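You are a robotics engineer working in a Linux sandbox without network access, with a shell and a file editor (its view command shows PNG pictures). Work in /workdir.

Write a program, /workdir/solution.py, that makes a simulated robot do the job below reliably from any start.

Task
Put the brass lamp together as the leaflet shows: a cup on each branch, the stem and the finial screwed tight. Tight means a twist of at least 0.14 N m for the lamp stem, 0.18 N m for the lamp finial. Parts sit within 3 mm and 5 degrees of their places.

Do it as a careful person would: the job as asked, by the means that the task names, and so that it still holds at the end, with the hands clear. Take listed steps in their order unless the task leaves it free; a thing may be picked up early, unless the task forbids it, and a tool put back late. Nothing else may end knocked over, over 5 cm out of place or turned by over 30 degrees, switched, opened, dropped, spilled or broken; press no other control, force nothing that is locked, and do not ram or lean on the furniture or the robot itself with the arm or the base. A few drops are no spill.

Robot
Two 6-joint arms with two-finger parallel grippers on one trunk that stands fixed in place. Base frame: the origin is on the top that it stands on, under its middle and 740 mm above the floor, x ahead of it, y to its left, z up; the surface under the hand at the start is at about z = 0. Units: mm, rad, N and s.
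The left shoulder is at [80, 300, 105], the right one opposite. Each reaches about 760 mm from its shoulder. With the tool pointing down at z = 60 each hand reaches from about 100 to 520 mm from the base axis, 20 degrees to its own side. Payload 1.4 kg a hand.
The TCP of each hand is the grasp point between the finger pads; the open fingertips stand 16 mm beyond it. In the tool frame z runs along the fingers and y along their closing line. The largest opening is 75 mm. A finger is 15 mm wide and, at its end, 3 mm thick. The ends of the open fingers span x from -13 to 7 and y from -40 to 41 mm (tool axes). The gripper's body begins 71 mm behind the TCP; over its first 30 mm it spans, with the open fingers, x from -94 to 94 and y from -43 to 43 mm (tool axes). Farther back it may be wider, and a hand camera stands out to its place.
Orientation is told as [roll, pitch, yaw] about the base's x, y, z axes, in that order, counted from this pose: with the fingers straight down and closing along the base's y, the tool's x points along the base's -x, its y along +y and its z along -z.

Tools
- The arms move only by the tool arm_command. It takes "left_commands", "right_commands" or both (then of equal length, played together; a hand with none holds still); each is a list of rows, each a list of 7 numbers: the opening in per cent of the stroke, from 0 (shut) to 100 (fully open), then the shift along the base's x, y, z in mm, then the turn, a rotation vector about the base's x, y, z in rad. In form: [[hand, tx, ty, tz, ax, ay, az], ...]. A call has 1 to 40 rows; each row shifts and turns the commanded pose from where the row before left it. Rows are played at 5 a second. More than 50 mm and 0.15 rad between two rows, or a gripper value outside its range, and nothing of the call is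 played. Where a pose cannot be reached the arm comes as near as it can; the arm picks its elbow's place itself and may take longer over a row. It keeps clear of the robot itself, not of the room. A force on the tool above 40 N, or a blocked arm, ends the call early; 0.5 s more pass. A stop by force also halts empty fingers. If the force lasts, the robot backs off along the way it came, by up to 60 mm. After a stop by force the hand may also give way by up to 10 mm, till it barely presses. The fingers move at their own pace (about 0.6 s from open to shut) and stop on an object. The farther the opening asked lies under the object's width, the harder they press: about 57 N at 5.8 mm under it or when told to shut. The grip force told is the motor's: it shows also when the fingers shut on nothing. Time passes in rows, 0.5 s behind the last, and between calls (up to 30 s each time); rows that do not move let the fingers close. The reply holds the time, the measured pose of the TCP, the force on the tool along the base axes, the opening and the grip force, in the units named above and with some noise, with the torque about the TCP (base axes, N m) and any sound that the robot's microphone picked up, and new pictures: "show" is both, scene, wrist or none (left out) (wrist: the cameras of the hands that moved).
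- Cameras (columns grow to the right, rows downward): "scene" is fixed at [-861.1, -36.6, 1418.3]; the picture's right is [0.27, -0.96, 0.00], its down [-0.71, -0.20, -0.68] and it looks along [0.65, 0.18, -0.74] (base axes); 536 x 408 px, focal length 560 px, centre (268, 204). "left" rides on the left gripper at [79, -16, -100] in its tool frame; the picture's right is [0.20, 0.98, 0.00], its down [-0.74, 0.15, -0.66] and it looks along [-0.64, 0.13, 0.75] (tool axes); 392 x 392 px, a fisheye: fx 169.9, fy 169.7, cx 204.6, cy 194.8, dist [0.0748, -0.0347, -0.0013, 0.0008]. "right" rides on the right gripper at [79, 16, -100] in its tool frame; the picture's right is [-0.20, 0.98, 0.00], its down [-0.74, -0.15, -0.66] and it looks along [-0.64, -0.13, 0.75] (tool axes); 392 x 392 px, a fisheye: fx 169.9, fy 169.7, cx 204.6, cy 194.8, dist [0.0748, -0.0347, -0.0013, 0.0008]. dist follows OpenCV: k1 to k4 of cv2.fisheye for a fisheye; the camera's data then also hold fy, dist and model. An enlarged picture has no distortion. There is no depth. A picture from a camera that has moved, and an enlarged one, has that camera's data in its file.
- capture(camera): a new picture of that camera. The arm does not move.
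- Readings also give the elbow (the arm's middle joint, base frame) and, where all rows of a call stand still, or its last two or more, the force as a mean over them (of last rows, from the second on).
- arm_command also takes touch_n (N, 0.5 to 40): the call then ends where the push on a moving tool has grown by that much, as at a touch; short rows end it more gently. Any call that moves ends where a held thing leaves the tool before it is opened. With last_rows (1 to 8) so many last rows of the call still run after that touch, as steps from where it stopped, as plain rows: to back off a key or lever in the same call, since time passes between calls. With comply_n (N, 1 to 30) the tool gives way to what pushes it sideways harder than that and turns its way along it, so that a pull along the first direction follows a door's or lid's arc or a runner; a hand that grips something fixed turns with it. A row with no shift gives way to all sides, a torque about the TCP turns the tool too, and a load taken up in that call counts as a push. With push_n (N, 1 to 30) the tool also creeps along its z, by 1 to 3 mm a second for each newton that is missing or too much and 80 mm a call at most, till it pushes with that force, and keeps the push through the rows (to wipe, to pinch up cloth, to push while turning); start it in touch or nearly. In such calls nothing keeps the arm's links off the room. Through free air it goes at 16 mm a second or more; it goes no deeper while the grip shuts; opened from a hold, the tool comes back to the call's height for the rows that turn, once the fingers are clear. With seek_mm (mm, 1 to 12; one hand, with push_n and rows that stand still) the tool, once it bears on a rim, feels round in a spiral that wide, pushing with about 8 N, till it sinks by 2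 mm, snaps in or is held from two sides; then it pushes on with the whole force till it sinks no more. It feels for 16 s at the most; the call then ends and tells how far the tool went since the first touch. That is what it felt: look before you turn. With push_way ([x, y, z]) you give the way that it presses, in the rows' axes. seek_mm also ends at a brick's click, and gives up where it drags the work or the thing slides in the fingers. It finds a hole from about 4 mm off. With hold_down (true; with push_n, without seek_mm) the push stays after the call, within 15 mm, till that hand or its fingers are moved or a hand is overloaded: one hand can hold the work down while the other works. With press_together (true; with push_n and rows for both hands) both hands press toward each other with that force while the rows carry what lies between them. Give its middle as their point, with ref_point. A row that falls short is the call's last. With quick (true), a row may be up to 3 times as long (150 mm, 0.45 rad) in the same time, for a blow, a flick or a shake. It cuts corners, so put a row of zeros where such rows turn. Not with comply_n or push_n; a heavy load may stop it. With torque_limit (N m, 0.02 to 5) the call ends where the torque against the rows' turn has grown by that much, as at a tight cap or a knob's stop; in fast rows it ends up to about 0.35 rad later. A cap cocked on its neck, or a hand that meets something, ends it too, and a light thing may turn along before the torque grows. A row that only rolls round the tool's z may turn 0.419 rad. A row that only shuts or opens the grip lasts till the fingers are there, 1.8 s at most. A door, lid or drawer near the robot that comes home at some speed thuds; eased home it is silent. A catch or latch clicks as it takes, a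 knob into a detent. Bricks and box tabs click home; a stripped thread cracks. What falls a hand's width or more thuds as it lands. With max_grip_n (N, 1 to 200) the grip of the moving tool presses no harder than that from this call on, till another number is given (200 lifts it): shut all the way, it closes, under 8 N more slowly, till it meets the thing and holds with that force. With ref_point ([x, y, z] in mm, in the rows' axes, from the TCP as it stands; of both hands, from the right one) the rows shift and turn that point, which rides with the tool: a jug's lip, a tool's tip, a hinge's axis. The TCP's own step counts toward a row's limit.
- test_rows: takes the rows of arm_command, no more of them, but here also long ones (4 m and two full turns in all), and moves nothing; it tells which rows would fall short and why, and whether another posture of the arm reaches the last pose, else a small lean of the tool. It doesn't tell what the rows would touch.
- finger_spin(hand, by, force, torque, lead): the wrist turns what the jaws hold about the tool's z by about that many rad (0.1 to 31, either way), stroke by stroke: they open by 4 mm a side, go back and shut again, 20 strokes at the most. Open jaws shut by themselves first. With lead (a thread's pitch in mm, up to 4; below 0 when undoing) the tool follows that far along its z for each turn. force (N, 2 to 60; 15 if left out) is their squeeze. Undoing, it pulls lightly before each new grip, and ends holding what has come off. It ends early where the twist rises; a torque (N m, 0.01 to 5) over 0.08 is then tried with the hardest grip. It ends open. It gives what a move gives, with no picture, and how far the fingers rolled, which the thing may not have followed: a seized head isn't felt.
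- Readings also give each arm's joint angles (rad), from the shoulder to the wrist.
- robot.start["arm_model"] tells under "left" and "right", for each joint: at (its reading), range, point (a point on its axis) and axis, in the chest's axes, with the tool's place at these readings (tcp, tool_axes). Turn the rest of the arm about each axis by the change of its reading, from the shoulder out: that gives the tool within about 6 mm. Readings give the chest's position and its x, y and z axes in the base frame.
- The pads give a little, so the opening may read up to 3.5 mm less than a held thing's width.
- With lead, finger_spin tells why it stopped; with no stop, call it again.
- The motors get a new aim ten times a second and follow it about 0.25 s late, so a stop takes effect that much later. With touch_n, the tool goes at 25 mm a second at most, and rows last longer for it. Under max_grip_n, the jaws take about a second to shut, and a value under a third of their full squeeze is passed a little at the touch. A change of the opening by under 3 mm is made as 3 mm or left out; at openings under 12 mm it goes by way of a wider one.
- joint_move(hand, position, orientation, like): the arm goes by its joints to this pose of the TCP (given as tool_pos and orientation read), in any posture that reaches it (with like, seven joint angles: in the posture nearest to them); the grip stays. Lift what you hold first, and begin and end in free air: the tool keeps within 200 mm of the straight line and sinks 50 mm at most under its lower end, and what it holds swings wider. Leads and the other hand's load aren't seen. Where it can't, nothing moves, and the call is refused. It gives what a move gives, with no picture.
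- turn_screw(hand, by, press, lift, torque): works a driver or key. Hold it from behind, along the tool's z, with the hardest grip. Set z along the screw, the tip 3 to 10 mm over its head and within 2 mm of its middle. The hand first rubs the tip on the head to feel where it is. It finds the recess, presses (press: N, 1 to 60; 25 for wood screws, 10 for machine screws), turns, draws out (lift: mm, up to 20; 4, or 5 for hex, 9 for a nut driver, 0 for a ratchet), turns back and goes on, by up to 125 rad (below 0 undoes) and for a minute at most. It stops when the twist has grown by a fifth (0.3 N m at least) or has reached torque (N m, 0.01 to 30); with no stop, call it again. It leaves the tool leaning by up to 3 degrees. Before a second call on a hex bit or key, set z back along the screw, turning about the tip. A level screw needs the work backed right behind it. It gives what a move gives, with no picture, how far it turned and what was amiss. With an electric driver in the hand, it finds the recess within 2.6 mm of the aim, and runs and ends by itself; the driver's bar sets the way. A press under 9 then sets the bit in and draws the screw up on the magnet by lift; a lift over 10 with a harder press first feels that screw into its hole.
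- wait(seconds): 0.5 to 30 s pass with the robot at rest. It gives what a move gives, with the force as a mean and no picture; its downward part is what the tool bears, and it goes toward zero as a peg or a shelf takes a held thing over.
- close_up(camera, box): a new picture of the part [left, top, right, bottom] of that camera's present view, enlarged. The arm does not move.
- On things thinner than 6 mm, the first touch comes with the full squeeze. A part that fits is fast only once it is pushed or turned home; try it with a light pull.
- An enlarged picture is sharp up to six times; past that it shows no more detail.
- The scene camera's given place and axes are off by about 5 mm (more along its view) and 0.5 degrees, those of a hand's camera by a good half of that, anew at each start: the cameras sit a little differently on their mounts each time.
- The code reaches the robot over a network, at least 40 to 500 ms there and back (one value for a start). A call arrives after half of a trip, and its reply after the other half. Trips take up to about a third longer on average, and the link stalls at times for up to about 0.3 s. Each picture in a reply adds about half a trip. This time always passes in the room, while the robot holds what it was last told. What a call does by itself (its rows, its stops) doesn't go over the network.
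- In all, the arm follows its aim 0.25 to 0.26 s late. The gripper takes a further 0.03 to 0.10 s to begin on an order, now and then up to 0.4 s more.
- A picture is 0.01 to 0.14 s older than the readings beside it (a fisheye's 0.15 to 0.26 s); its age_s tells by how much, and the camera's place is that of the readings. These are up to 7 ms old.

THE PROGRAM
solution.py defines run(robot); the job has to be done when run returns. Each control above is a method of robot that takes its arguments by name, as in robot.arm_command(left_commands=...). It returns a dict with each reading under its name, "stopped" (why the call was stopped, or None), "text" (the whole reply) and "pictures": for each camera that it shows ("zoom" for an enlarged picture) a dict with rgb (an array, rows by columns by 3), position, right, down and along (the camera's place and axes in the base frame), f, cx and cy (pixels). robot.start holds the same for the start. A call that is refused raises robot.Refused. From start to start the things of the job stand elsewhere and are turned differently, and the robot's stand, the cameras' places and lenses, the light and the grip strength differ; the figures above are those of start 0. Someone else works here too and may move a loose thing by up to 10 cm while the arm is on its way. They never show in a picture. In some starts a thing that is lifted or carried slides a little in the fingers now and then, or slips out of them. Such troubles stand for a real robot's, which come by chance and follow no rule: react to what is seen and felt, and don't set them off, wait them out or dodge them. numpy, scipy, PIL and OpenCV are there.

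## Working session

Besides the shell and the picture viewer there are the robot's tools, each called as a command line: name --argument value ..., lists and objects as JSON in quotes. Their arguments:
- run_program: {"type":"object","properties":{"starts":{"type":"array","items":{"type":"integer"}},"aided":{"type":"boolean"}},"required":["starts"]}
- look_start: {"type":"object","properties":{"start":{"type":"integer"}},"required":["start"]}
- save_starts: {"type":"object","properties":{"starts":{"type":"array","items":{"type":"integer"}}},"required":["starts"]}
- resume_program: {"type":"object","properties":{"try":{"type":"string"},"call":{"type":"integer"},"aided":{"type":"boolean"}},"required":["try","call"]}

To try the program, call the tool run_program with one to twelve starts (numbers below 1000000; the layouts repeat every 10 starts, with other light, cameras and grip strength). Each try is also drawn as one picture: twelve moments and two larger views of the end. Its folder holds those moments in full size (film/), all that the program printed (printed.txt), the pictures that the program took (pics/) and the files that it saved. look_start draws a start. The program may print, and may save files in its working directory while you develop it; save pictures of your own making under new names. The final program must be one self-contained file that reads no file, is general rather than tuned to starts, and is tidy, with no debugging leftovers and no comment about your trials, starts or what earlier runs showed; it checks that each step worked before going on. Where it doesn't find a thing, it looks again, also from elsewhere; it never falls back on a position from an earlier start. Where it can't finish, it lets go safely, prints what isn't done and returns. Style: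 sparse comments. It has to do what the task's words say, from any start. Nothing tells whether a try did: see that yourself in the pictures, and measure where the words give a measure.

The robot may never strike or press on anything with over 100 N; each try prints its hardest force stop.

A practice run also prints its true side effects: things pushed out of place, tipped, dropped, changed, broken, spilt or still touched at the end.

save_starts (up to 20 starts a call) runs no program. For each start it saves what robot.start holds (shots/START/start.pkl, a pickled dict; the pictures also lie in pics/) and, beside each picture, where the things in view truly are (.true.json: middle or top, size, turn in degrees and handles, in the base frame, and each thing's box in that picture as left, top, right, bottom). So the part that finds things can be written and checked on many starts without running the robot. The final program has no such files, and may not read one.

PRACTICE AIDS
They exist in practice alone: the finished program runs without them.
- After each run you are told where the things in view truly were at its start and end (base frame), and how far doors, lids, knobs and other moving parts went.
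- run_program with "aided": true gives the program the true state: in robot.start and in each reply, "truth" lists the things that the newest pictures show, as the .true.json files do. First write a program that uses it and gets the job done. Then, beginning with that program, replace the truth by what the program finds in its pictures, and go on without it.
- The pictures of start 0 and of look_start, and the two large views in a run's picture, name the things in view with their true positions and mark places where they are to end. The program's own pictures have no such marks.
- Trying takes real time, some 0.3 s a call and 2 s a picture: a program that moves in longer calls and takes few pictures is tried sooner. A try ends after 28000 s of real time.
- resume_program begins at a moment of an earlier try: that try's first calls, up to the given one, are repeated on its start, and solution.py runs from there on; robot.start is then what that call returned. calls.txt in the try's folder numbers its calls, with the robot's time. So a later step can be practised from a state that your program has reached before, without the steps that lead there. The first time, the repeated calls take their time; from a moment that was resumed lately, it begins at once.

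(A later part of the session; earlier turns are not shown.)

```bash
cd /workdir && grep -n -i "spacer" runs/046_start164/trace.txt | cut -c1-420; cat dev/lib.py | head -120
```

```text
8:#9  [2] identify 440.0 495.0 -15.0 spacer0p 0.88(q0.68 s0.98) spacer0 0.86(q0.59 s0.98) spacer0 0.86(q0.59 s0.98)
9:#9  [3] scene sees spacer q0.68 n86 s0.7  [ 6.9  2.2 -7.8] [ 0.2 -0.1 -0. ]
27:#22  [21] identify 252.0 -0.0 24.0 cup0 0.88(q0.63 s0.85) spacer0 0.51(q0.40 s0.74) spacer0 0.51(q0.40 s0.74)
38:#30 truth: foot [ 5.  1. -0.] t1.02 branch [3. 4. 0.] t1.04 cup [ 4.  1. -0.] t1.09 branch [3. 4. 0.] t1.02 cup [ 5. -0. -0.] t1.12 branch [3. 3. 0.] t0.99 cup [ 4.  1. -0.] t1.06 branch [5. 2. 0.] t0.97 cup [ 5.  2. -0.] t1.08 MISS branch[252. 334.  21.] cup [ 5.  0. -0.] t0.88 dish [ 4.  1. -0.] t1.12 spacer [ 24.   9. -29.] t0.88p bowl [6. 1. 0.] t1.01 stem [ 6.  2. -2.] t0.78 finial [ 4.  4. -1.] t0.96 EXTRA c
67:#107 truth: spacer [ 23.   8. -29.] t0.88p stem [ 5.  2. -2.] t0.78p
import glob as _g
for _f in sorted(_g.glob('/workdir/src/[a-z]_*.py')):
    exec(compile(open(_f).read(),_f,'exec'))
np.set_printoptions(precision=2,suppress=True,linewidth=200)
def draw(view,items,s=2,others=(),crop=False):
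    im=cv2.resize(view.rgb,None,fx=s,fy=s,interpolation=cv2.INTER_CUBIC);U=[]
    for shape,T,*col in items:
        p,m,c,_=visible_edges(view,shape,T,others)
        if not len(p):continue
        u=(view.project(apply(T,p))+.5)*s-.5;U.append(u)
        for (x,y),k in zip(u,c): cv2.circle(im,(int(x*16),int(y*16)),14,col[0] if col else (0,255,255) if k else (0,90,255),-1,cv2.LINE_AA,4)
    if crop and U:
        U=np.vstack(U);a=np.maximum(U.min(0).astype(int)-15,0);b=U.max(0).astype(int)+15;im=im[a[1]:b[1],a[0]:b[0]].copy()
    return im
NAMES={'foot':'lamp foot','branch':'lamp branch','cup':'oil cup','dish':'drip dish','spacer':'ball spacer','bowl':'oil bowl','stem':'lamp stem','finial':'lamp finial'}
def true_poses(n,t):
    y=t['yaw']*DEG;tl=t['tilt']*DEG;c=np.array(t['centre']);sh=SHAPES[n]
    if n in('stem','finial'): Rs=[rz(y+k*np.pi/2)@ry(tl) for k in range(4)]
    elif n=='branch' and t['tilt']>60: Rs=[rz(y+a)@rx(s*np.pi/2) for s in(1,-1) for a in (0,np.pi)]
    elif n=='branch': Rs=[rz(y)@ry(tl)]
    elif n=='foot': Rs=[rz(y+k*12*DEG) for k in range(6)]
    else: Rs=[rz(y)]
    return [pose(R,c-R@sh.middle) for R in Rs]
import time,pickle
LOG=[];VERB=[1]
def trace(what,*a):
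    if what=='study':
        w,arm,view,thing,prior,f=a
        d=untwist(inv(prior)@f.T)
        if VERB[0] or not f.good or f.surprise>4:print(' [%d] %s sees %s q%.2f n%d s%.1f'%(len(LOG),arm.side if arm else 'scene',thing.kind,f.quality,f.count,f.surprise),'' if f.good else 'BAD',d[:3].round(1),(d[3:]/DEG).round(1))
        cam=(arm or w).camera
        LOG.append(dict(rgb=view.rgb,f=view.f,centre=view.centre,dist=view.dist,kind=thing.kind,prior=prior,T=f.T,q=f.quality,cam=cam.T,told=view.T,info=f.info,side=arm.side if arm else 'scene',
            others=[(next(k for k,s in SHAPES.items() if s is o) if isinstance(o,Shape) else o.balls,S) for o,S in w.blockers(cam,thing)]))
    elif what=='identify':
        w,arm,view,fits=a
        if VERB[0] or not fits or fits[0][0]<.75:print(' [%d] identify'%len(LOG),*(apply((arm or w).camera.T@fits[0][1].T,SHAPES[fits[0][3]].middle).round() if fits else []),*['%s%d%s %.2f(q%.2f s%.2f)'%(f[3],f[4],'p'*f[6],f[0],f[1].quality,f[2]) for f in fits[:3]])
        f=fits[0] if fits else None
        LOG.append(dict(rgb=view.rgb,f=view.f,centre=view.centre,dist=view.dist,kind=f and f[3],T=f and f[1].T,q=f[0] if f else 0,cam=(arm or w).camera.T,told=view.T,side=arm.side if arm else 'scene',others=[]))
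    else: print(what,*a)
def logview(e):
    v=View.__new__(View);v.rgb=e['rgb'] if e['rgb'].ndim==3 else cv2.imdecode(e['rgb'],1);v.h,v.w=v.rgb.shape[:2];v.f,v.centre,v.dist,v.T=e['f'],e['centre'],e['dist'],e['told'];v._tensor=None;v._maps={}
    return v,[(SHAPES[o] if isinstance(o,str) else Balls(o),S) for o,S in e['others']]
def savelog():pickle.dump(LOG,open('log.pkl','wb'))
def truth_pose(kind,t):
    T=true_poses(kind,t)
    if kind=='finial':return T[3]
    return T[0]
def aided_world(robot,truth=None):
    w=World(robot);K={v:k for k,v in NAMES.items()}
    for t in truth or robot.start['truth']:
        if t['name'] in K:
            k=K[t['name']];w.things.append(Thing(w.belief,k,truth_pose(k,t),spread((3,3,.3),(.3,.3,3 if k in('foot','branch') else .1)) if k not in('stem','finial') else spread(2,2)))
    find_leaflet(w);find_table(w)
    return w

class Proxy:
    def __init__(s):s.r=None;s.n=0
    def __reduce__(s):return 'ROBOT'
    def __getattr__(s,k):
        v=getattr(s.r,k)
        if k in('start','Refused'):return v
        def f(**kw):
            r=v(**kw);s.n+=1;return r
        return f
ROBOT=Proxy()
def wrap_robot(r,n=0):ROBOT.r=r;ROBOT.n=n;return ROBOT
def checkpoint(o):
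    pickle.dump(o,open('ck%d.pkl'%ROBOT.n,'wb'));print('checkpoint',ROBOT.n)
def restore(r,run,n):
    wrap_robot(r,n);return pickle.load(open('/workdir/runs/%s/ck%d.pkl'%(run,n),'rb'))
VERB[0]=0
def loadlog(d):
    L=[]
    with open(d+'/log.pkl','rb') as f:
        while 1:
            try:e=pickle.load(f)
            except EOFError:break
            if isinstance(e,list):return e
            L.append(e)
    return L
```

```bash
cd /workdir && cat src/b_parts.py src/e_belief.py src/h_moves.py src/j_handle.py
```

```text
# ---------------------------------------------------------------- the parts (mm; z up as assembled)

def box(x0, x1, z0, z1):
    return [(x0, z0), (x1, z0), (x1, z1), (x0, z1)]


DIM = dict(
    foot=[(0, 0), (66, 0), (66, 4.9), (60, 4.9), (60.5, 9), (56.8, 14.5), (39, 24.2), (25, 33), (15.1, 45), (11.5, 54.5),
          (18.9, 58.8), (18.9, 62.8), (12.1, 67), (12.1, 83), (44, 83), (44, 87), (16, 87), (16, 109), (3.55, 109),
          (3.55, 117.9), (2.8, 119), (0, 119)],
    socket=[30, 9.82, 6, 7.25, 3.3, 87, 106.55],
    tab=[(-4.9, 0), (4.9, 0), (6.85, 3.3), (6.85, 41.9), (0, 51.9), (-6.85, 41.9), (-6.85, 3.3)],
    lower=[(6.85, 31.7), (17.3, 35.1), (21.2, 35.6), (25.5, 34.4), (28.2, 32), (40.2, 14.1), (44.3, 10.6), (50.9, 8.2),
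           (68.3, 8.2), (73.8, 10.6), (77.8, 14.7), (80, 19.8), (80, 30.9)],
    upper=[(6.85, 39.4), (15.8, 42.5), (21.6, 43.1), (28.9, 41.2), (34.1, 36.6), (46, 19), (48.3, 17.1), (52, 15.5),
           (66.8, 15.5), (70.3, 17.2), (71.8, 19), (72.6, 21), (72.6, 30.9)],
    thick=[5.6],
    peg=[(0, 30.9), (4.8, 30.9), (11, 35), (11, 37.1), (3.55, 37.1), (3.55, 46), (2, 49.2), (0, 49.2)],
    pegx=[76.3],
    cup=[(0, 14), (4, 14), (4, 0), (11.9, 0), (11.9, 2.9), (7.9, 7), (7.9, 11.1), (18.7, 17.8), (21.7, 22.7), (22.85, 31.9),
         (20.2, 31.9), (20.2, 24.1), (13, 20), (0, 18)],
    dish=[(4.5, 0), (22, 0), (29.2, 1.8), (29.25, 10), (26.65, 10), (25.1, 7), (12.1, 7), (11.1, 10), (4.5, 10), (4.5, 0)],
    spacer=[(4.5, 0), (11, 0), (16, 3.08), (17.95, 7), (17.95, 15), (16, 18.92), (11, 22), (4.5, 22), (4.5, 0)],
    bowl=[(4.45, 0), (19.6, 0), (38, 4.2), (47.9, 13.1), (47.9, 16.1), (45.35, 16.1), (40, 11.4), (33, 7), (11, 4.2), (11, 22.1),
          (4.45, 22.1), (4.45, 0)],
    stem=[(0, 14), (4, 14), (4, 1.5), (5.5, 0), (16, 0), (16, 12.1), (9, 19.1), (14.5, 34.2), (14.5, 52.4), (7.8, 66.6),
          (13.9, 72.6), (13.9, 75.7), (3.6, 75.7), (3.6, 137.8), (2.8, 139.2), (0, 139.2)],
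    can=[(0, 0), (28.5, 0), (28.5, 192), (26, 195), (0, 195)],
    finial=[(0, 12), (4, 12), (4, 1.5), (5.5, 0), (13, 0), (13, 14), (8.1, 17.7), (6.9, 22), (12.4, 30), (10.9, 38), (.9, 58), (0, 58)],
)


def build(name, D=DIM):
    if name == 'foot':
        x, a, b, c, d, z0, z1 = D['socket']
        solids = [Lathe(D['foot'], step=3.)]
        for k in range(5):
            T = pose(rz(k * 72 * DEG)) @ pose(rx(90 * DEG), (x, 0, (z0 + z1) / 2))
            walls = [box(-a, -c, -b, b), box(c, a, -b, b), box(-c, c, -b, -d), box(-c, c, d, b)]
            solids.append(Block(walls, [(box(-a, a, -b, b), z1 - z0), (box(-c, c, -d, d)[::-1], z1 - z0)], z1 - z0, T))
        return Shape(*solids)
    if name == 'branch':
        tab, lower, upper, w = [list(map(tuple, D[k])) for k in ('tab', 'lower', 'upper')] + [D['thick'][0]]
        bar = [[lower[k], lower[k + 1], upper[k + 1], upper[k]] for k in range(len(lower) - 1)]
        loop = tab[:3] + lower + upper[::-1] + tab[3:]
        return Shape(Block([tab] + bar, [(loop, w)], w), Lathe(D['peg'], (D['pegx'][0], 0, 0), 1.5))
    if name == 'rack':
        bars = [(box(-105, 105, 0, 6), 110, 0), (box(-100, 100, 6, 14), 16, 31)]
        bars += [(box(x - 9, x + 9, 6, 26), 24, -32) for x in range(-84, 85, 42)]
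        return Shape(*[Block([side], [(side, w)], w, shift(y=y), 4.) for side, w, y in bars])
    return Shape(Lathe(D[name]))


SHAPES = {name: build(name) for name in ('foot', 'branch', 'cup', 'dish', 'spacer', 'bowl', 'stem', 'finial', 'rack', 'can')}


def grounded(kind, R):
    """The pose of a part turned by R, over the origin, with its lowest point on the table."""
    return pose(R, np.r_[-(R @ SHAPES[kind].middle)[:2], -(SHAPES[kind].hull @ R[2]).min()])


def resting(kind, down):
    """The pose of a part on the table, on the face of its hull that lies this way from its centre of weight."""
    faces = ConvexHull(SHAPES[kind].hull).equations
    normal = faces[np.argmax(faces[:, :3] @ down / -(faces[:, :3] @ CENTRES[kind] + faces[:, 3])), :3]
    if kind != 'branch':
        normal = np.array([np.hypot(*normal[:2]), 0, normal[2]])
    return grounded(kind, swing(normal, -EZ) if normal[2] < .99 else rx(np.pi))


MASS = dict(branch=.05, cup=.12, dish=.12, spacer=.12, bowl=.28, stem=.37, finial=.13)
CENTRES = dict(foot=30 * EZ, branch=36 * EX + 25 * EZ, cup=17 * EZ, dish=4 * EZ, spacer=11 * EZ, bowl=8 * EZ,
               stem=40 * EZ, finial=20 * EZ, rack=4 * EZ, can=99 * EZ)
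# how each part may lie about; the first way is upright
RESTS = {kind: [resting(kind, down) for down in (-EZ, *others)] for kind, others in dict(
    foot=[], branch=[EY, -EY], cup=[EZ, EX], dish=[EZ], spacer=[EX], bowl=[EZ], stem=[EX], finial=[EX], rack=[], can=[]).items()}
# how it may lean on something else
PROPPED = {kind: [grounded(kind, ry(a * DEG)) for a in range(15, 180, 15)] for kind in MASS}
PROPPED['branch'] = [grounded('branch', ry(a * DEG) @ rx(b * DEG)) for a in range(-60, 61, 20) for b in range(0, 360, 20)]
LEAN = np.array([150., 0, 266])
CAN_BERTH = Shape(Lathe([(0, 0), (54, 0), (54, 200), (0, 200)]))
LEAFLET = Shape(Block([[(0, 0), (150, 266), (170, 0)]], width=420))
# ---------------------------------------------------------------- what is believed about poses

class Belief:
    """One Kalman filter over the poses of things, of the cameras and the arms' errors."""

    def __init__(self):
        self.P, self.members = np.zeros((0, 0)), []

    def add(self, member, cov):
        n = len(self.P)
        self.members.append(member)
        self.P = np.pad(self.P, (0, len(cov)))
        self.P[n:, n:] = cov
        return slice(n, len(self.P))

    def save(self):
        return self.P.copy(), [getattr(member, member.ESTIMATE).copy() for member in self.members]

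    def restore(self, saved):
        self.P = saved[0].copy()
        for member, value in zip(self.members, saved[1]):
            setattr(member, member.ESTIMATE, value.copy())

    def relative(self, a, b):
        """The pose of b in a (None: the table's frame) and its Jacobian."""
        if a is None:
            return b.T, adjoint(inv(b.T)) @ b.jacobian()
        return inv(a.T) @ b.T, adjoint(inv(b.T)) @ (b.jacobian() - a.jacobian())

    def expect(self, a, b):
        T, H = self.relative(a, b)
        return T, H @ self.P @ H.T

    def absorb(self, a, b, best, info, noise):
        """Takes in a fit whose most likely pose, under the expectation widened by noise, is best."""
        total = np.zeros(len(self.P))
        for _ in range(3):
            T, H = self.relative(a, b)
            S = H @ self.P @ H.T + noise
            K = self.P @ H.T @ np.linalg.inv(S)
            step = K @ (untwist(inv(T) @ best) + H @ total) - total
            total += step
            for member in self.members:
                member.nudge(step[member.index])
        self.P -= K @ (S - np.linalg.inv(np.linalg.inv(S) + info)) @ K.T
        self.P = (self.P + self.P.T) / 2

    def measure(self, a, b, seen, info):
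        noise = spread(.02, .02)
        T, S = self.expect(a, b)
        d = np.linalg.solve(np.linalg.inv(S + noise) + info, info @ untwist(inv(T) @ seen))
        self.absorb(a, b, T @ twist(d), info, noise)


class Frame:
    """An uncertain pose, fixed to a parent frame or to the table."""

    ESTIMATE = 'local'

    def __init__(self, belief, parent, local, cov):
        self.belief, self.parent, self.local = belief, parent, local
        self.index = belief.add(self, cov)

    @property
    def T(self):
        return self.parent.T @ self.local if self.parent else self.local

    def nudge(self, d):
        self.local = self.local @ twist(d)

    def jacobian(self):
        J = self.parent.jacobian() if self.parent else np.zeros((6, len(self.belief.P)))
        J[:, self.index] += adjoint(self.T)
        return J

    def loosen(self, cov):
        self.belief.P[self.index, self.index] += cov

    def reset(self, parent, local, cov):
        self.parent, self.local = parent, local
        self.belief.P[self.index] = self.belief.P[:, self.index] = 0
        self.loosen(cov)
# ---------------------------------------------------------------- moving about

FOLDED = ((-.5, 1.75, 1.3, np.pi / 2, 0), (-.75, 1.9, 1.45, np.pi / 2, 0))


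class Trouble(Exception):
    """A step did not work."""


def must(stopped):
    if stopped:
        raise Trouble(stopped)


def travel(world, arm, goal):
    """Takes the arm to the joint readings goal on a free path; a folded arm swings round high up."""
    cargo = cargo_of(arm.held, arm.held.local) if arm.held else None
    space, opening = Space(world, arm), max(arm.opening, arm.width)
    folded = [min(norm(np.array(FOLDED) - q[1:])) < .15 for q in (arm.q, goal)]
    via = np.r_[goal[0], arm.q[1:]] if folded[0] else np.r_[arm.q[0], goal[1:]]
    for space.shy in (0, 12, 25):
        path = None
        if any(folded) and abs(goal[0] - arm.q[0]) > .5 and space.clearance(via, opening, cargo)[0] > 20:
            legs = [find_path(space, a, b, opening, cargo) for a, b in ((arm.q, via), (via, goal))]
            path = legs[0] + legs[1][1:] if all(legs) else None
        path = path or find_path(space, arm.q, goal, opening, cargo)
        if path is None:
            break
        poses = arm.course(path[1:])
        if arm.accepts(poses):
            return must(arm.play(poses, rest=1))
        trace('refused path', space.shy)
    raise Trouble('no free path')


def viewpoints(world, arm, target, distance, margin, height):
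    """Joint readings from which the camera sees the target past the fingers."""
    rng, poses = world.rng, []
    for _ in range(200):
        R = rz(heading(target - arm.base.T[:3, 3]) + rng.normal() * .7) @ ry(-rng.uniform(0, 1.2)) @ rz(rng.uniform(-1.9, 1.9)) @ DOWN
        ray = unit([rng.uniform(-.4, .15), rng.uniform(-.3, .3), 1])
        poses.append(pose(R, target - R @ (arm.mount[:3, 3] + ray * rng.uniform(*distance))))
    q = arm.joints(np.array(poses))
    q = q[leeway(q) > .08]
    balls = arm.balls(q, arm.opening)[:, :2 * len(FINGER) + len(PALM) + 9]
    q = q[(balls[..., 2] - balls[..., 3]).min(1) > height]
    return q[Space(world, arm).clearance(q, arm.opening, far=margin + 5) > margin] if len(q) else q


def go_to_any(world, arm, choices):
    for q in choices[:4]:
        try:
            travel(world, arm, q)
            return True
        except Trouble:
            pass
    return False


def calibrate(world, arm):
    """Looks at the foot from varied postures to learn the arm's errors; begins anew if the foot has been moved."""
    foot, saved, seen, good = world.foot, world.belief.save(), [arm.q], 0
    for n in range(20):
        q = viewpoints(world, arm, foot.middle, *(((200, 330), 45, 100) if good < 2 else ((170, 300), 25, 80)))
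        if not len(q):
            continue
        sights = apply(foot.T, SURFACE['foot'][::40])
        hidden = np.array([Balls(b).hides(world.camera.T[:3, 3], sights).mean() for b in arm.balls(q, arm.opening)])
        if go_to_any(world, arm, q[np.argsort(.45 * norm(q - arm.q) - cdist(q, seen).min(1) + 3 * hidden * (good % 4 == 0))]):
            seen.append(arm.q)
            before = foot.T
            if not world.look(None, foot, least=.5)[0] and follow_foot(world) and foot.moved_from(before) > 3:
                world.belief.restore(saved)
                follow_foot(world)
                saved, good = world.belief.save(), 0
            good += world.look(arm, foot, least=.55 - .015 * max(n - 2 * good - 3, 0))[0]
        if good == 10:
            break
    if good < 7:
        world.belief.restore(saved)
        raise Trouble('the hand camera does not see the foot')
    arm.calibrated = True
    trace('calibrated', arm.side, good, arm.errors[:12] / DEG, arm.errors[12:15], untwist(inv(arm.told_base) @ arm.base.T) / [1, 1, 1, DEG, DEG, DEG])


def prepare(world, arm):
    """Calibrates an arm before its first work; tells whether that was due."""
    if arm.calibrated:
        return False
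    make_room(world, arm, world.foot.middle)
    calibrate(world, arm)
    return True


def crowding(balls, place):
    """How near, seen from above, the raised parts of an arm come to a place."""
    return np.where(balls[..., 2] > 190, norm(balls[..., :2] - place[:2]) - balls[..., 3], 999).min(-1)


def park(world, arm, least=0., places=()):
    """Folds an arm up out of the way of the lamp and these places, swung round by at least least."""
    q = np.array([(a, *rest) for a in np.arange(-120, 121, 15) * DEG for rest in FOLDED])
    q = q[(Space(world, arm).clearance(q, arm.opening, far=45) > 40) & (np.abs(q[:, 0] - arm.q[0]) >= least)]
    balls = arm.balls(q, arm.opening)
    busy = np.array([world.focus, world.other(arm).base.T[:3, 3] / 3 + [150, 0, 0]])
    room = norm(balls[:, :, None, :2] - busy[:, :2]).min((1, 2))
    sights = world.focus + world.rng.normal(size=(60, 3)) * [70, 70, 40]
    cost = [Balls(b).hides(world.camera.T[:3, 3], sights).mean() for b in balls] - np.minimum(room, 300) / 200 + .3 * np.abs(q[:, 0])
    cost -= .15 * (np.abs(q - arm.q).max(1) < .1)
    for place in places:
        cost += 3 * np.maximum(1 - crowding(balls, place) / 150, 0)
    if len(q) and np.abs(arm.q - q[np.argmin(cost)]).max() > .1:
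        go_to_any(world, arm, q[np.argsort(cost)])


def make_room(world, arm, *places):
    """Parks the other arm if it is near these places."""
    other = world.other(arm)
    way = np.vstack([beads(arm.base.T[:3, 3], p, 50) for p in places])
    balls = other.balls(other.q, other.width)
    if cdist(balls[:2 * len(FINGER) + len(PALM), :2], way[:, :2]).min() < 200 or min(crowding(balls, p) for p in places) < 120:
        park(world, other, places=places)


def settle(arm, goal, tolerance=.5, tries=4):
    """Brings the tool to the true pose goal in short, slow steps."""
    miss = np.inf
    for _ in range(tries):
        must(arm.glide(goal, mm=2.5, rad=.03, trust=.7))
        before, miss = miss, norm(arm.T[:3, 3] - goal[:3, 3])
        if miss < tolerance:
            break
        if miss > max(before, 5):
            raise Trouble('something is in the way')
# ---------------------------------------------------------------- picking up and fitting

class Seat:
    """Where a part goes: on host at local, entered from depth above; a thread bites at the height bite."""

    def __init__(self, kind, host, local, depth=0., bite=0.):
        self.kind, self.host, self.local, self.depth, self.bite = kind, host, local, depth, bite
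        self.part, self.done = None, False

    @property
    def T(self):
        return self.host.T @ self.local

    def offset(self, thing):
        """A part's sideways offset, its height and its tilt (with its turn, for a branch)."""
        D = inv(self.T) @ thing.T
        return norm(D[:2, 3]), D[2, 3], norm(rotvec(D)) if self.kind == 'branch' else angle(D[:3, 2], EZ)

    def holds(self, thing, height=0.):
        aside, above, tilt = self.offset(thing)
        return aside < 2.5 and -2.5 < above < height + 2 and tilt < 4.5 * DEG


def sight(world, arm, thing):
    """Looks for a thing where it should be, then a little farther round."""
    if world.look(arm, thing)[0]:
        return True
    arm.loosen(8)
    for thing.propped in (thing.propped, True):
        thing.loosen(thing.freedom(4, 7))
        if world.look(arm, thing)[0] or world.look(None, thing)[0]:
            return True
    return False


def approach(world, arm, thing, tool, opening):
    """Brings the open fingers round a thing; the tool's pose follows what is seen on the way."""
    planned, relative = thing.T, inv(thing.T) @ tool
    arm.opening, world.attempt = opening, tool
    far = arm.joints(np.array([backed(tool, 70), backed(tool, 50)]))
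    stages = (70, 30, 12) if leeway(far).min() > .04 and Space(world, arm).clearance(far, opening).min() > 8 else (30, 12)
    travel(world, arm, arm.joints(backed(tool, stages[0])))
    for distance in stages:
        if distance != stages[0]:
            must(arm.glide(backed(thing.T @ relative, distance), rest=1))
        if not (sight(world, arm, thing) if distance == stages[0] else world.look(arm, thing)[0] or sight(world, arm, thing)):
            if not thing.seat:
                world.forget(thing)
            raise Trouble(f'the {thing.kind} is not where it was')
        if thing.moved_from(planned) > 7:
            world.attempt = None
            raise Trouble(f'the {thing.kind} has moved')
    must(arm.glide(thing.T @ relative, mm=4))
    world.look(arm, thing)
    settle(arm, thing.T @ relative, .8, 3)


def pick(world, leg, thing):
    arm, stop, g = leg.arm, leg.first, leg.g
    approach(world, arm, thing, stop.tools[g, leg.i], stop.opening(g, leg.i))
    if not arm.shut(stop.grasps.width[g]):
        arm.open(max(stop.opening(g, leg.i), arm.width + 6))
        arm.glide(backed(arm.T, 30))
        thing.loosen(thing.freedom(3, 5))
        raise Trouble(f'missed the {thing.kind}')
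    askew = stop.skew[leg.i] / DEG
    thing.reset(arm, inv(stop.grasps.G[g]), spread(1.2 + .12 * askew, 2 + .25 * askew))
    thing.moves += 1
    arm.hold(thing)
    must(arm.glide(*[raised(arm.T, stop.rise * k / 4) for k in range(1, 5)], mm=6.5, rest=1))
    check_hold(world, arm, False)
    if norm(rotvec(stop.grasps.G[g] @ thing.local)) > (7 + askew / 2) * DEG and thing.kind == 'branch':
        world.blamed = world.blamed[-5:] + [(thing.kind, stop.grasps.G[g])]
    trace('in hand', untwist(stop.grasps.G[g] @ thing.local) / [1, 1, 1, DEG, DEG, DEG], arm.width, arm.force)


def check_hold(world, arm, strict=True, shaken=False):
    """Sees how the held thing sits in the fingers now; it may have slid on the pads or swung between them."""
    thing = arm.held
    if not arm.still_holds():
        raise Trouble(f'lost the {thing.kind}')
    for mm, degrees, least in ((.4, 1.5, .55), (6, 9, .55), (8, 24, .45))[shaken:]:
        A = adjoint(inv(thing.local) @ shift(0, 0, 9))
        thing.loosen(A @ spread(mm * np.array([1, .15, 1]), degrees * np.array([.35, 1, .35])) @ A.T)
        seen = mm > 1 and world.look(None, thing, least=.55)[0]
        if world.look(arm, thing, least=least)[0]:
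            return
    if strict and not seen:
        raise Trouble(f'cannot see how the {thing.kind} is held')


def over(T, arm, near):
    """The tool's pose that holds the thing at the pose T, a round one spun so that the tool is like near."""
    thing = arm.held
    if thing.kind != 'branch':
        R = T[:3, :3].T @ near[:3, :3] @ thing.local[:3, :3]
        T = T @ pose(rz(np.arctan2(R[1, 0] - R[0, 1], R[0, 0] + R[1, 1])))
    return T @ inv(thing.local)


def bring(world, arm, seat, near):
    """Carries the held thing to just above its seat; returns the tool's pose by the thing's height."""
    def goal(height):
        return over(raised(seat.T, height), arm, near)

    def usable(*heights):
        q = arm.joints(np.array([goal(h) for h in heights]))
        if leeway(q).min() < .01 or Space(world, arm).clearance(q, arm.width + 8).min() < .5:
            raise Trouble(f'the {arm.held.kind} cannot be set down as it is held')

    world.attempt = near
    usable(0, seat.depth + 16)
    travel(world, arm, arm.joints(goal(seat.depth + 16)))
    check_hold(world, arm, seat.host is not world.table)
    usable(0, seat.depth + 16)
    return goal


def line_up(world, arm, seat, goal):
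    thing, host = arm.held, seat.host
    mouth = apply(seat.T, 22 * np.r_[np.eye(3), -np.eye(3)] + [0, 0, seat.depth])
    world.foot.loosen(world.foot.freedom(.3, .3))
    if not (world.look(arm, host)[0] | world.look(None, host)[0]):
        before = world.foot.T
        world.foot.loosen(world.foot.freedom(4, 4))
        if not (follow_foot(world) | world.look(arm, host)[0]) or norm(world.foot.T[:3, 3] - before[:3, 3]) > 12:
            raise Trouble(f'cannot see where the {thing.kind} goes')
    for height in (6, 3):
        settle(arm, goal(seat.depth + height), .8, 2)
        points = np.vstack([mouth, apply(thing.T, thing.shape.hull)])
        view = world.enlarge(None, points)
        afar = world.study(None, view, thing)
        world.study(None, view, host)
        view = world.enlarge(arm, points)
        near = world.study(arm, view, thing, .53)
        world.study(arm, view, host)
        if not near.good or afar.count > 120 and afar.quality < .3:
            check_hold(world, arm, shaken=True)
    settle(arm, goal(seat.depth + 2), .45)
    trace('lined up', np.round(seat.offset(thing), 2))


def work_down(arm, seat, goal, height):
    """Lowers the held thing to a height; where it catches, it is eased round in small circles."""
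    for radius in (0, 1.2, 2.2, 3.2):
        T = goal(height - 1.7 - .7 * radius)
        way = [shift(radius * np.cos(a), radius * np.sin(a)) @ T for a in np.arange(20 if radius else 0) * np.pi / 5]
        must(arm.glide(*way, T, mm=1.5 if height > seat.depth - 10 else 3, trust=0, rest=2))
        trace('lowered', height, radius, np.round(seat.offset(arm.held), 2), arm.force, arm.torque)
        aside, above, _ = seat.offset(arm.held)
        if aside > 4.5 or above < height + 1.3 and (radius or seat.depth - height > 3):
            return aside < 4.5
    return False


def let_go(arm, away=30):
    arm.open(arm.width + PLAY - 2)
    arm.hold(None)
    if arm.glide(backed(arm.T, away), rest=1):
        arm.glide(raised(arm.T, 12), rest=1)


def insert(world, arm, seat, near):
    """Fits the held thing on its seat, lets go and sees that it sits there."""
    thing, goal = arm.held, bring(world, arm, seat, near)
    heights = [h for h in seat.depth - np.array([4, 8, 13, 24, 37, 50]) if h > seat.bite + 2] + [seat.bite]
    for _ in range(2):
        line_up(world, arm, seat, goal)
        if all(work_down(arm, seat, goal, height) for height in heights):
            break
        must(arm.glide(raised(arm.T, 1), goal(seat.depth + 14), mm=3, rest=1))
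        arm.loosen(6)
        check_hold(world, arm, shaken=True)
    else:
        raise Trouble(f'the {thing.kind} does not go home')
    spun = inv(seat.T) @ thing.T
    thing.reset(seat.host, seat.local @ pose(rz(heading(spun[:3, 0]) * (thing.kind != 'branch')), (0, 0, seat.bite)),
                spread((.5, .5, 1.5), (1, 1, 1)))
    thing.seat, seat.part = seat, thing
    let_go(arm)
    seen = sight(world, arm, thing)
    trace('placed', thing.kind, seen, np.round(seat.offset(thing), 2))
    if not seen:
        world.forget(thing)
        raise Trouble(f'the {thing.kind} did not stay on')
    world.look(None, thing)
    if not seat.holds(thing, seat.bite):
        thing.seat = seat.part = None
        raise Trouble(f'the {thing.kind} does not sit right')


def put_down(world, arm, T, near):
    thing, seat = arm.held, Seat(arm.held.kind, world.table, T)
    goal = bring(world, arm, seat, near)
    settle(arm, goal(5), .8, 2)
    world.look(arm, thing)
    must(arm.glide(goal(-1.5), mm=1.5, trust=0, rest=2))
    thing.propped = False
    thing.reset(None, goal(0) @ thing.local, spread(.1, .1))
    thing.loosen(thing.freedom(1.5, 3))
    let_go(arm)
    if all(abs(T[2, 2] - rest[2, 2]) > .02 for rest in RESTS[thing.kind]) or not sight(world, arm, thing):
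        world.forget(thing)


def stroke_grasp(world, arm, thing):
    """The grasp that can be swung farthest round a thing: its score, the tool's first pose, the width and the arc."""
    stop = Stop(Space(world, arm, [thing, world.other(arm)]), GRASPS[thing.kind], thing.seat.T, 4)
    hope = stop.grasps.merit + .8 * np.minimum((stop.hope > -np.inf).sum(1), 14)
    best = (-np.inf, None, 0, 0)
    for g in np.argsort(-hope)[:60]:
        if hope[g] <= best[0]:
            break
        free = [stop.hope[g, s] > -np.inf and stop.gap(g, s) > 3.5 for s in range(36)]
        n, s = max((next((n for n in range(14) if not free[s - n]), 14), s) for s in range(36))
        if n > 3 and stop.grasps.merit[g] + .8 * n > best[0]:
            best = (stop.grasps.merit[g] + .8 * n, stop.tools[g, s], stop.grasps.width[g], (n - 1) * 10 * DEG)
    return best


def is_tight(kind, twists):
    """Judges twists read at rest; the margin asked for shrinks while the pads slip on."""
    twists = np.array(twists)
    need = TIGHT[kind] + max(.1 - .002 * (twists > .08).sum(), .02)
    return (twists > need).sum() > 2 or (twists > need + .1).sum() > 1


def screw(world, arm, thing, tool, width, arc):
    """Runs a thing down its thread stroke by stroke, then tightens it in small steps with a reading at each."""
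    seat, opening = thing.seat, width + PLAY - 2
    make_room(world, arm, thing.middle)
    start = inv(seat.T) @ tool
    approach(world, arm, thing, raised(tool, seat.offset(thing)[1]), opening)
    idle, twists, seated = [.04], [], False

    def turned(a, down=0.):
        return seat.T @ pose(rz(-a), (0, 0, max(seat.offset(thing)[1], 0) - down)) @ start

    def torque():
        return (arm.torque + np.cross(arm.T[:3, 3] - seat.T[:3, 3], arm.force) / 1000)[2]

    for turns_left in np.arange(seat.bite / PITCH + 3, 0, -arc / (2 * np.pi)):
        settle(arm, turned(0), .6, 2)
        if not arm.shut(width):
            raise Trouble(f'missed the {thing.kind}')
        went = 0
        if not seated:
            angles = np.linspace(0, arc, int(arc / .09) + 2)[1:]
            stopped = arm.glide(*[turned(a, .4 + .3 * a) for a in angles], rad=.12, trust=0, rest=1, torque_limit=TIGHT[thing.kind] + .06)
            went = np.clip(-heading((inv(seat.T) @ arm.T @ inv(start))[:3, 0]), 0, arc)
            seated = bool(stopped or turns_left < 1.5) and seat.holds(thing)
            idle += [] if stopped else [torque()]
            trace('stroke', round(went / DEG), stopped, arm.torque, arm.width, np.round(seat.offset(thing), 2))
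        while seated and went + 4 * DEG < arc and not is_tight(thing.kind, twists):
            went += (1.5 if twists and twists[-1] > .3 else 3.5) * DEG
            must(arm.glide(turned(went, .4), trust=0, rest=2))
            twists.append(torque() - max(np.median(idle), 0))
            trace('twist', round(went / DEG), twists[-1].round(2), arm.force, round(torque() - arm.torque[2], 3), thing.kind)
        arm.open(opening)
        thing.nudge(np.array([0, 0, -min(PITCH * went / (2 * np.pi), max(seat.offset(thing)[1], 0)), 0, 0, 0]))
        thing.loosen(spread((.1, .1, .3), .2))
        world.foot.loosen(world.foot.freedom(*((1.5, 2) if seated else (.4, .4))))
        world.look(None, thing, world.foot)
        world.look(arm, thing)
        if is_tight(thing.kind, twists):
            break
        must(arm.glide(*[turned(a) for a in np.linspace(went, 0, int(went / .13) + 2)[1:]], mm=12, rad=.14, rest=1))
    trace('tight', locals())
    let_go(arm)
    if not (is_tight(thing.kind, twists) and seat.holds(thing, -.7)):
        raise Trouble(f'the {thing.kind} does not get tight')
```

```bash
cd /workdir; for d in runs/0{36,39,40,42,44}_start*; do [ -f $d/trace.txt ] && grep -m1 "truth:" $d/trace.txt | grep -oE "[a-z]+ \[[^]]*\] t[0-9.]+p" | sed "s|^|$(basename $d) |"; done | awk '{print}' | cut -c1-80 | column -c 200; cat src/c_vision.py | sed -n 60,211p
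```

```text
        if self._tensor is None:
            image = cv2.GaussianBlur(self.rgb.astype(np.float32), (0, 0), .8)
            level = cv2.GaussianBlur(image.mean(2), (0, 0), 8) + 40
            gx, gy = (cv2.Scharr(image, -1, *d) / (32 * level[..., None]) for d in ((1, 0), (0, 1)))
            self._tensor = np.dstack([(gx * gx).sum(2), (gx * gy).sum(2), (gy * gy).sum(2)])
        return self._tensor

    def edge_maps(self, scale):
        """Edge strength in eight directions, on a grid coarser by scale."""
        if scale not in self._maps:
            xx, xy, yy = self.tensor().transpose(2, 0, 1)
            size = np.sqrt(xx + yy)
            sharp = np.maximum(size - .7 * cv2.GaussianBlur(size, (0, 0), 2.5) - .01, 0)
            strength, direction = sharp / (sharp + .03), np.arctan2(2 * xy, xx - yy)
            maps = []
            for k in range(8):
                m = strength * np.maximum(np.cos(direction - k * np.pi / 4), 0) ** 2
                m = cv2.dilate(m.astype(np.float32), np.ones((scale | 1, scale | 1), np.uint8))
                m = cv2.GaussianBlur(m, (0, 0), .6 * scale)[::scale, ::scale]
                maps.append(m - .5 * cv2.blur(m, (9, 9)))
            self._maps[scale] = np.array(maps)
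        return self._maps[scale]

    def peaks(self, u, n, reach):
        """Offsets and strengths of the edges met along the normals n from the pixels u."""
        steps = np.arange(-reach - 1, reach + 2, dtype=np.float32)
        t = n[:, ::-1] * [-1, 1]
        tensor = 0
        for side in (-1.5, 0, 1.5):
            at = ((u + side * t)[:, None] + steps[:, None] * n[:, None]).astype(np.float32)
            tensor = tensor + cv2.remap(self.tensor(), at, None, cv2.INTER_LINEAR) / 3
        c2, s2 = (n[:, :1] ** 2 - n[:, 1:] ** 2), 2 * n[:, :1] * n[:, 1:]
        g = np.sqrt(np.maximum((tensor[..., 0] - tensor[..., 2]) * c2 + 2 * tensor[..., 1] * s2, 0))
        a, b, c = g[:, :-2], g[:, 1:-1], g[:, 2:]
        curve = np.maximum(2 * b - a - c, 1e-9)
        offsets = steps[1:-1] + np.clip((c - a) / (2 * curve), -.5, .5)
        size = np.maximum(np.minimum(b, 5 * curve) - .015, 0)
        strength = np.where((b >= a) & (b > c), size / (size + .05), 0)
        best = np.argsort(-strength, 1)[:, :5]
        return np.take_along_axis(offsets, best, 1), np.take_along_axis(strength, best, 1)


def visible_edges(view, shape, T, others=()):
    """The edges of a shape at pose T (camera frame) that neither it nor the others hide."""
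    eye = inv(T)[:3, 3]
    p, m, out, use, contour = shape.candidates(eye)
    P = apply(T, p)
    index = np.flatnonzero(use & (P[:, 2] > 15) & view.inside(view.project(P)))
    probe = p[index] + .25 * out[index] + .4 * unit(eye - p[index])
    seen = ~shape.hides(eye, probe)
    for other, S in others:
        back = inv(S)
        seen[seen] = ~other.hides(back[:3, 3], apply(back @ T, probe[seen]))
    index = index[seen]
    return p[index], m[index], contour[index], index


def linearise(view, T, p, m):
    """Pixels, image normals and the pixel shift along them for a twist of the shape."""
    P, M = apply(T, p), m @ T[:3, :3].T
    gain = view.f / (P[:, 2] * norm(M[:, :2]))
    return view.project(P), unit(M[:, :2]), np.c_[m, np.cross(p, m)] * gain[:, None]


def slide(view, u, n, reach, scale):
    """Edge score for each shift of the pixels u within reach, and the grid's half width."""
    maps = view.edge_maps(scale)
    r = int(np.ceil(reach / scale))
    padded = np.pad(maps, ((0, 0), (r, r + 1), (r, r + 1)))
    channel = np.round(np.arctan2(n[:, 1], n[:, 0]) / (np.pi / 8)).astype(int) % 8
    score = np.zeros((2 * r + 1, 2 * r + 1), np.float32)
    for k, (x, y) in zip(channel, np.round(u / scale).astype(int)):
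        score += padded[k, y:y + 2 * r + 1, x:x + 2 * r + 1]
    return score / max(len(u), 1), r


class Fit:
    """A shape's pose in the camera's frame, the information on its twist, and the share of edges found."""

    def __init__(self, T, info=np.zeros((6, 6)), quality=0., count=0):
        self.T, self.info, self.quality, self.count = T, info, quality, count


def refine(view, shape, T, prior, cov, others=(), widths=(3., 2., 1.3, .9, .7)):
    stiffness = np.linalg.inv(cov)
    for width in widths:
        p, m, contour, _ = visible_edges(view, shape, T, others)
        if len(p) < 12:
            return Fit(T)
        u, n, J = linearise(view, T, p, m)
        offsets, strength = view.peaks(u, n, int(3 * width + 2))
        share = np.where(contour, 1., .6)
        away, d = untwist(inv(prior) @ T), np.zeros(6)
        for _ in range(6):
            w = strength * np.exp(-.5 * ((offsets - (J @ d)[:, None]) / width) ** 2)
            total = w.sum(1)
            weight = share * total / (total + .25) / (3 * width ** 2)
            info = J.T @ (J * weight[:, None])
            pull = J.T @ (weight * (w * offsets).sum(1) / (total + 1e-9))
            d = np.linalg.solve(info + stiffness, pull - stiffness @ away)
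        T = T @ twist(d)
    found = w.max(1) / (w.max(1) + .15)
    return Fit(T, info, (share * found).sum() / share.sum(), len(p))


def fit(view, shape, prior, cov, others=(), tries=3, fan=True):
    """Fits a shape near its prior pose (camera frame): a search over turns and shifts, then all six freedoms."""
    p, m, _, _ = visible_edges(view, shape, prior, others)
    if len(p) < 12:
        return Fit(prior)
    u, n, J = linearise(view, prior, p, m)
    centre = p.mean(0)
    P = apply(prior, centre)
    lever = prior[:3, :3] @ np.c_[np.eye(3), -skew(centre)]
    G = view.f / P[2] * np.c_[np.eye(2), -P[:2] / P[2]] @ lever
    S = G @ cov @ G.T
    gain = cov @ G.T @ np.linalg.inv(S)
    rest = cov - gain @ G @ cov
    blur = np.sqrt(((J @ rest) * J).sum(1).mean())
    if fan and blur > 7:
        size, axes = np.linalg.eigh(rest)
        root = axes * np.sqrt(np.maximum(size, 0))
        widest = root @ np.linalg.svd(J @ root, full_matrices=False)[2][0]
        fits = [fit(view, shape, prior @ twist(k * widest), cov - .85 * np.outer(widest, widest), others, 2, False)
                for k in (0, -.7, .7, -1.5, 1.5)]
        return max(fits, key=lambda f: f.quality * f.count ** .2)
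    reach = min(3 * np.sqrt(np.linalg.eigvalsh(S).max()), 150) + 2
    scale = int(np.clip(max(blur, reach / 30), 1, 4))
    pick = slice(None, None, 1 + len(u) // 500)
    score, r = slide(view, u[pick], n[pick], reach, scale)
    grid = np.dstack(np.meshgrid(*[np.arange(-r, r + 1) * scale] * 2))
    score = score * np.exp(-.02 * ((grid @ np.linalg.inv(S + 4 * np.eye(2))) * grid).sum(2))
    tops = (score >= cv2.dilate(score, np.ones((5, 5), np.uint8))) & (score >= .7 * score.max())
    starts = grid[tops][np.argsort(-score[tops])[:tries]]
    first = float(np.clip(blur, 1.5, 6))
    widths = [w for w in (6., 4., 2.8, 2.) if w < first * 1.3] + [1.4, 1., .7]
    fits = [refine(view, shape, prior @ twist(gain @ s), prior, cov, others, widths) for s in starts]
    return max(fits, key=lambda f: f.quality, default=Fit(prior))


def improve(view, shape, best, prior, cov, others):
    """Starts a middling fit anew from poses close by, as it may have caught on a neighbouring edge."""
    rng = np.random.default_rng(0)
    for _ in range(10):
        doubt = np.linalg.inv(best.info / (6 * best.count + 1) + np.linalg.inv(cov))
        if not .33 < best.quality < .63 or np.trace(best.info @ doubt) < 2 * best.count:
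            break
        start = best.T @ twist(np.linalg.cholesky(doubt) @ rng.normal(size=6))
        found = refine(view, shape, start, prior, cov, others, (4., 2.8, 2., 1.4, 1., .7))
        if found.quality > max(best.quality + .025, .53) and found.count > .85 * best.count:
            best = found
    return bestbash: column: command not found
```

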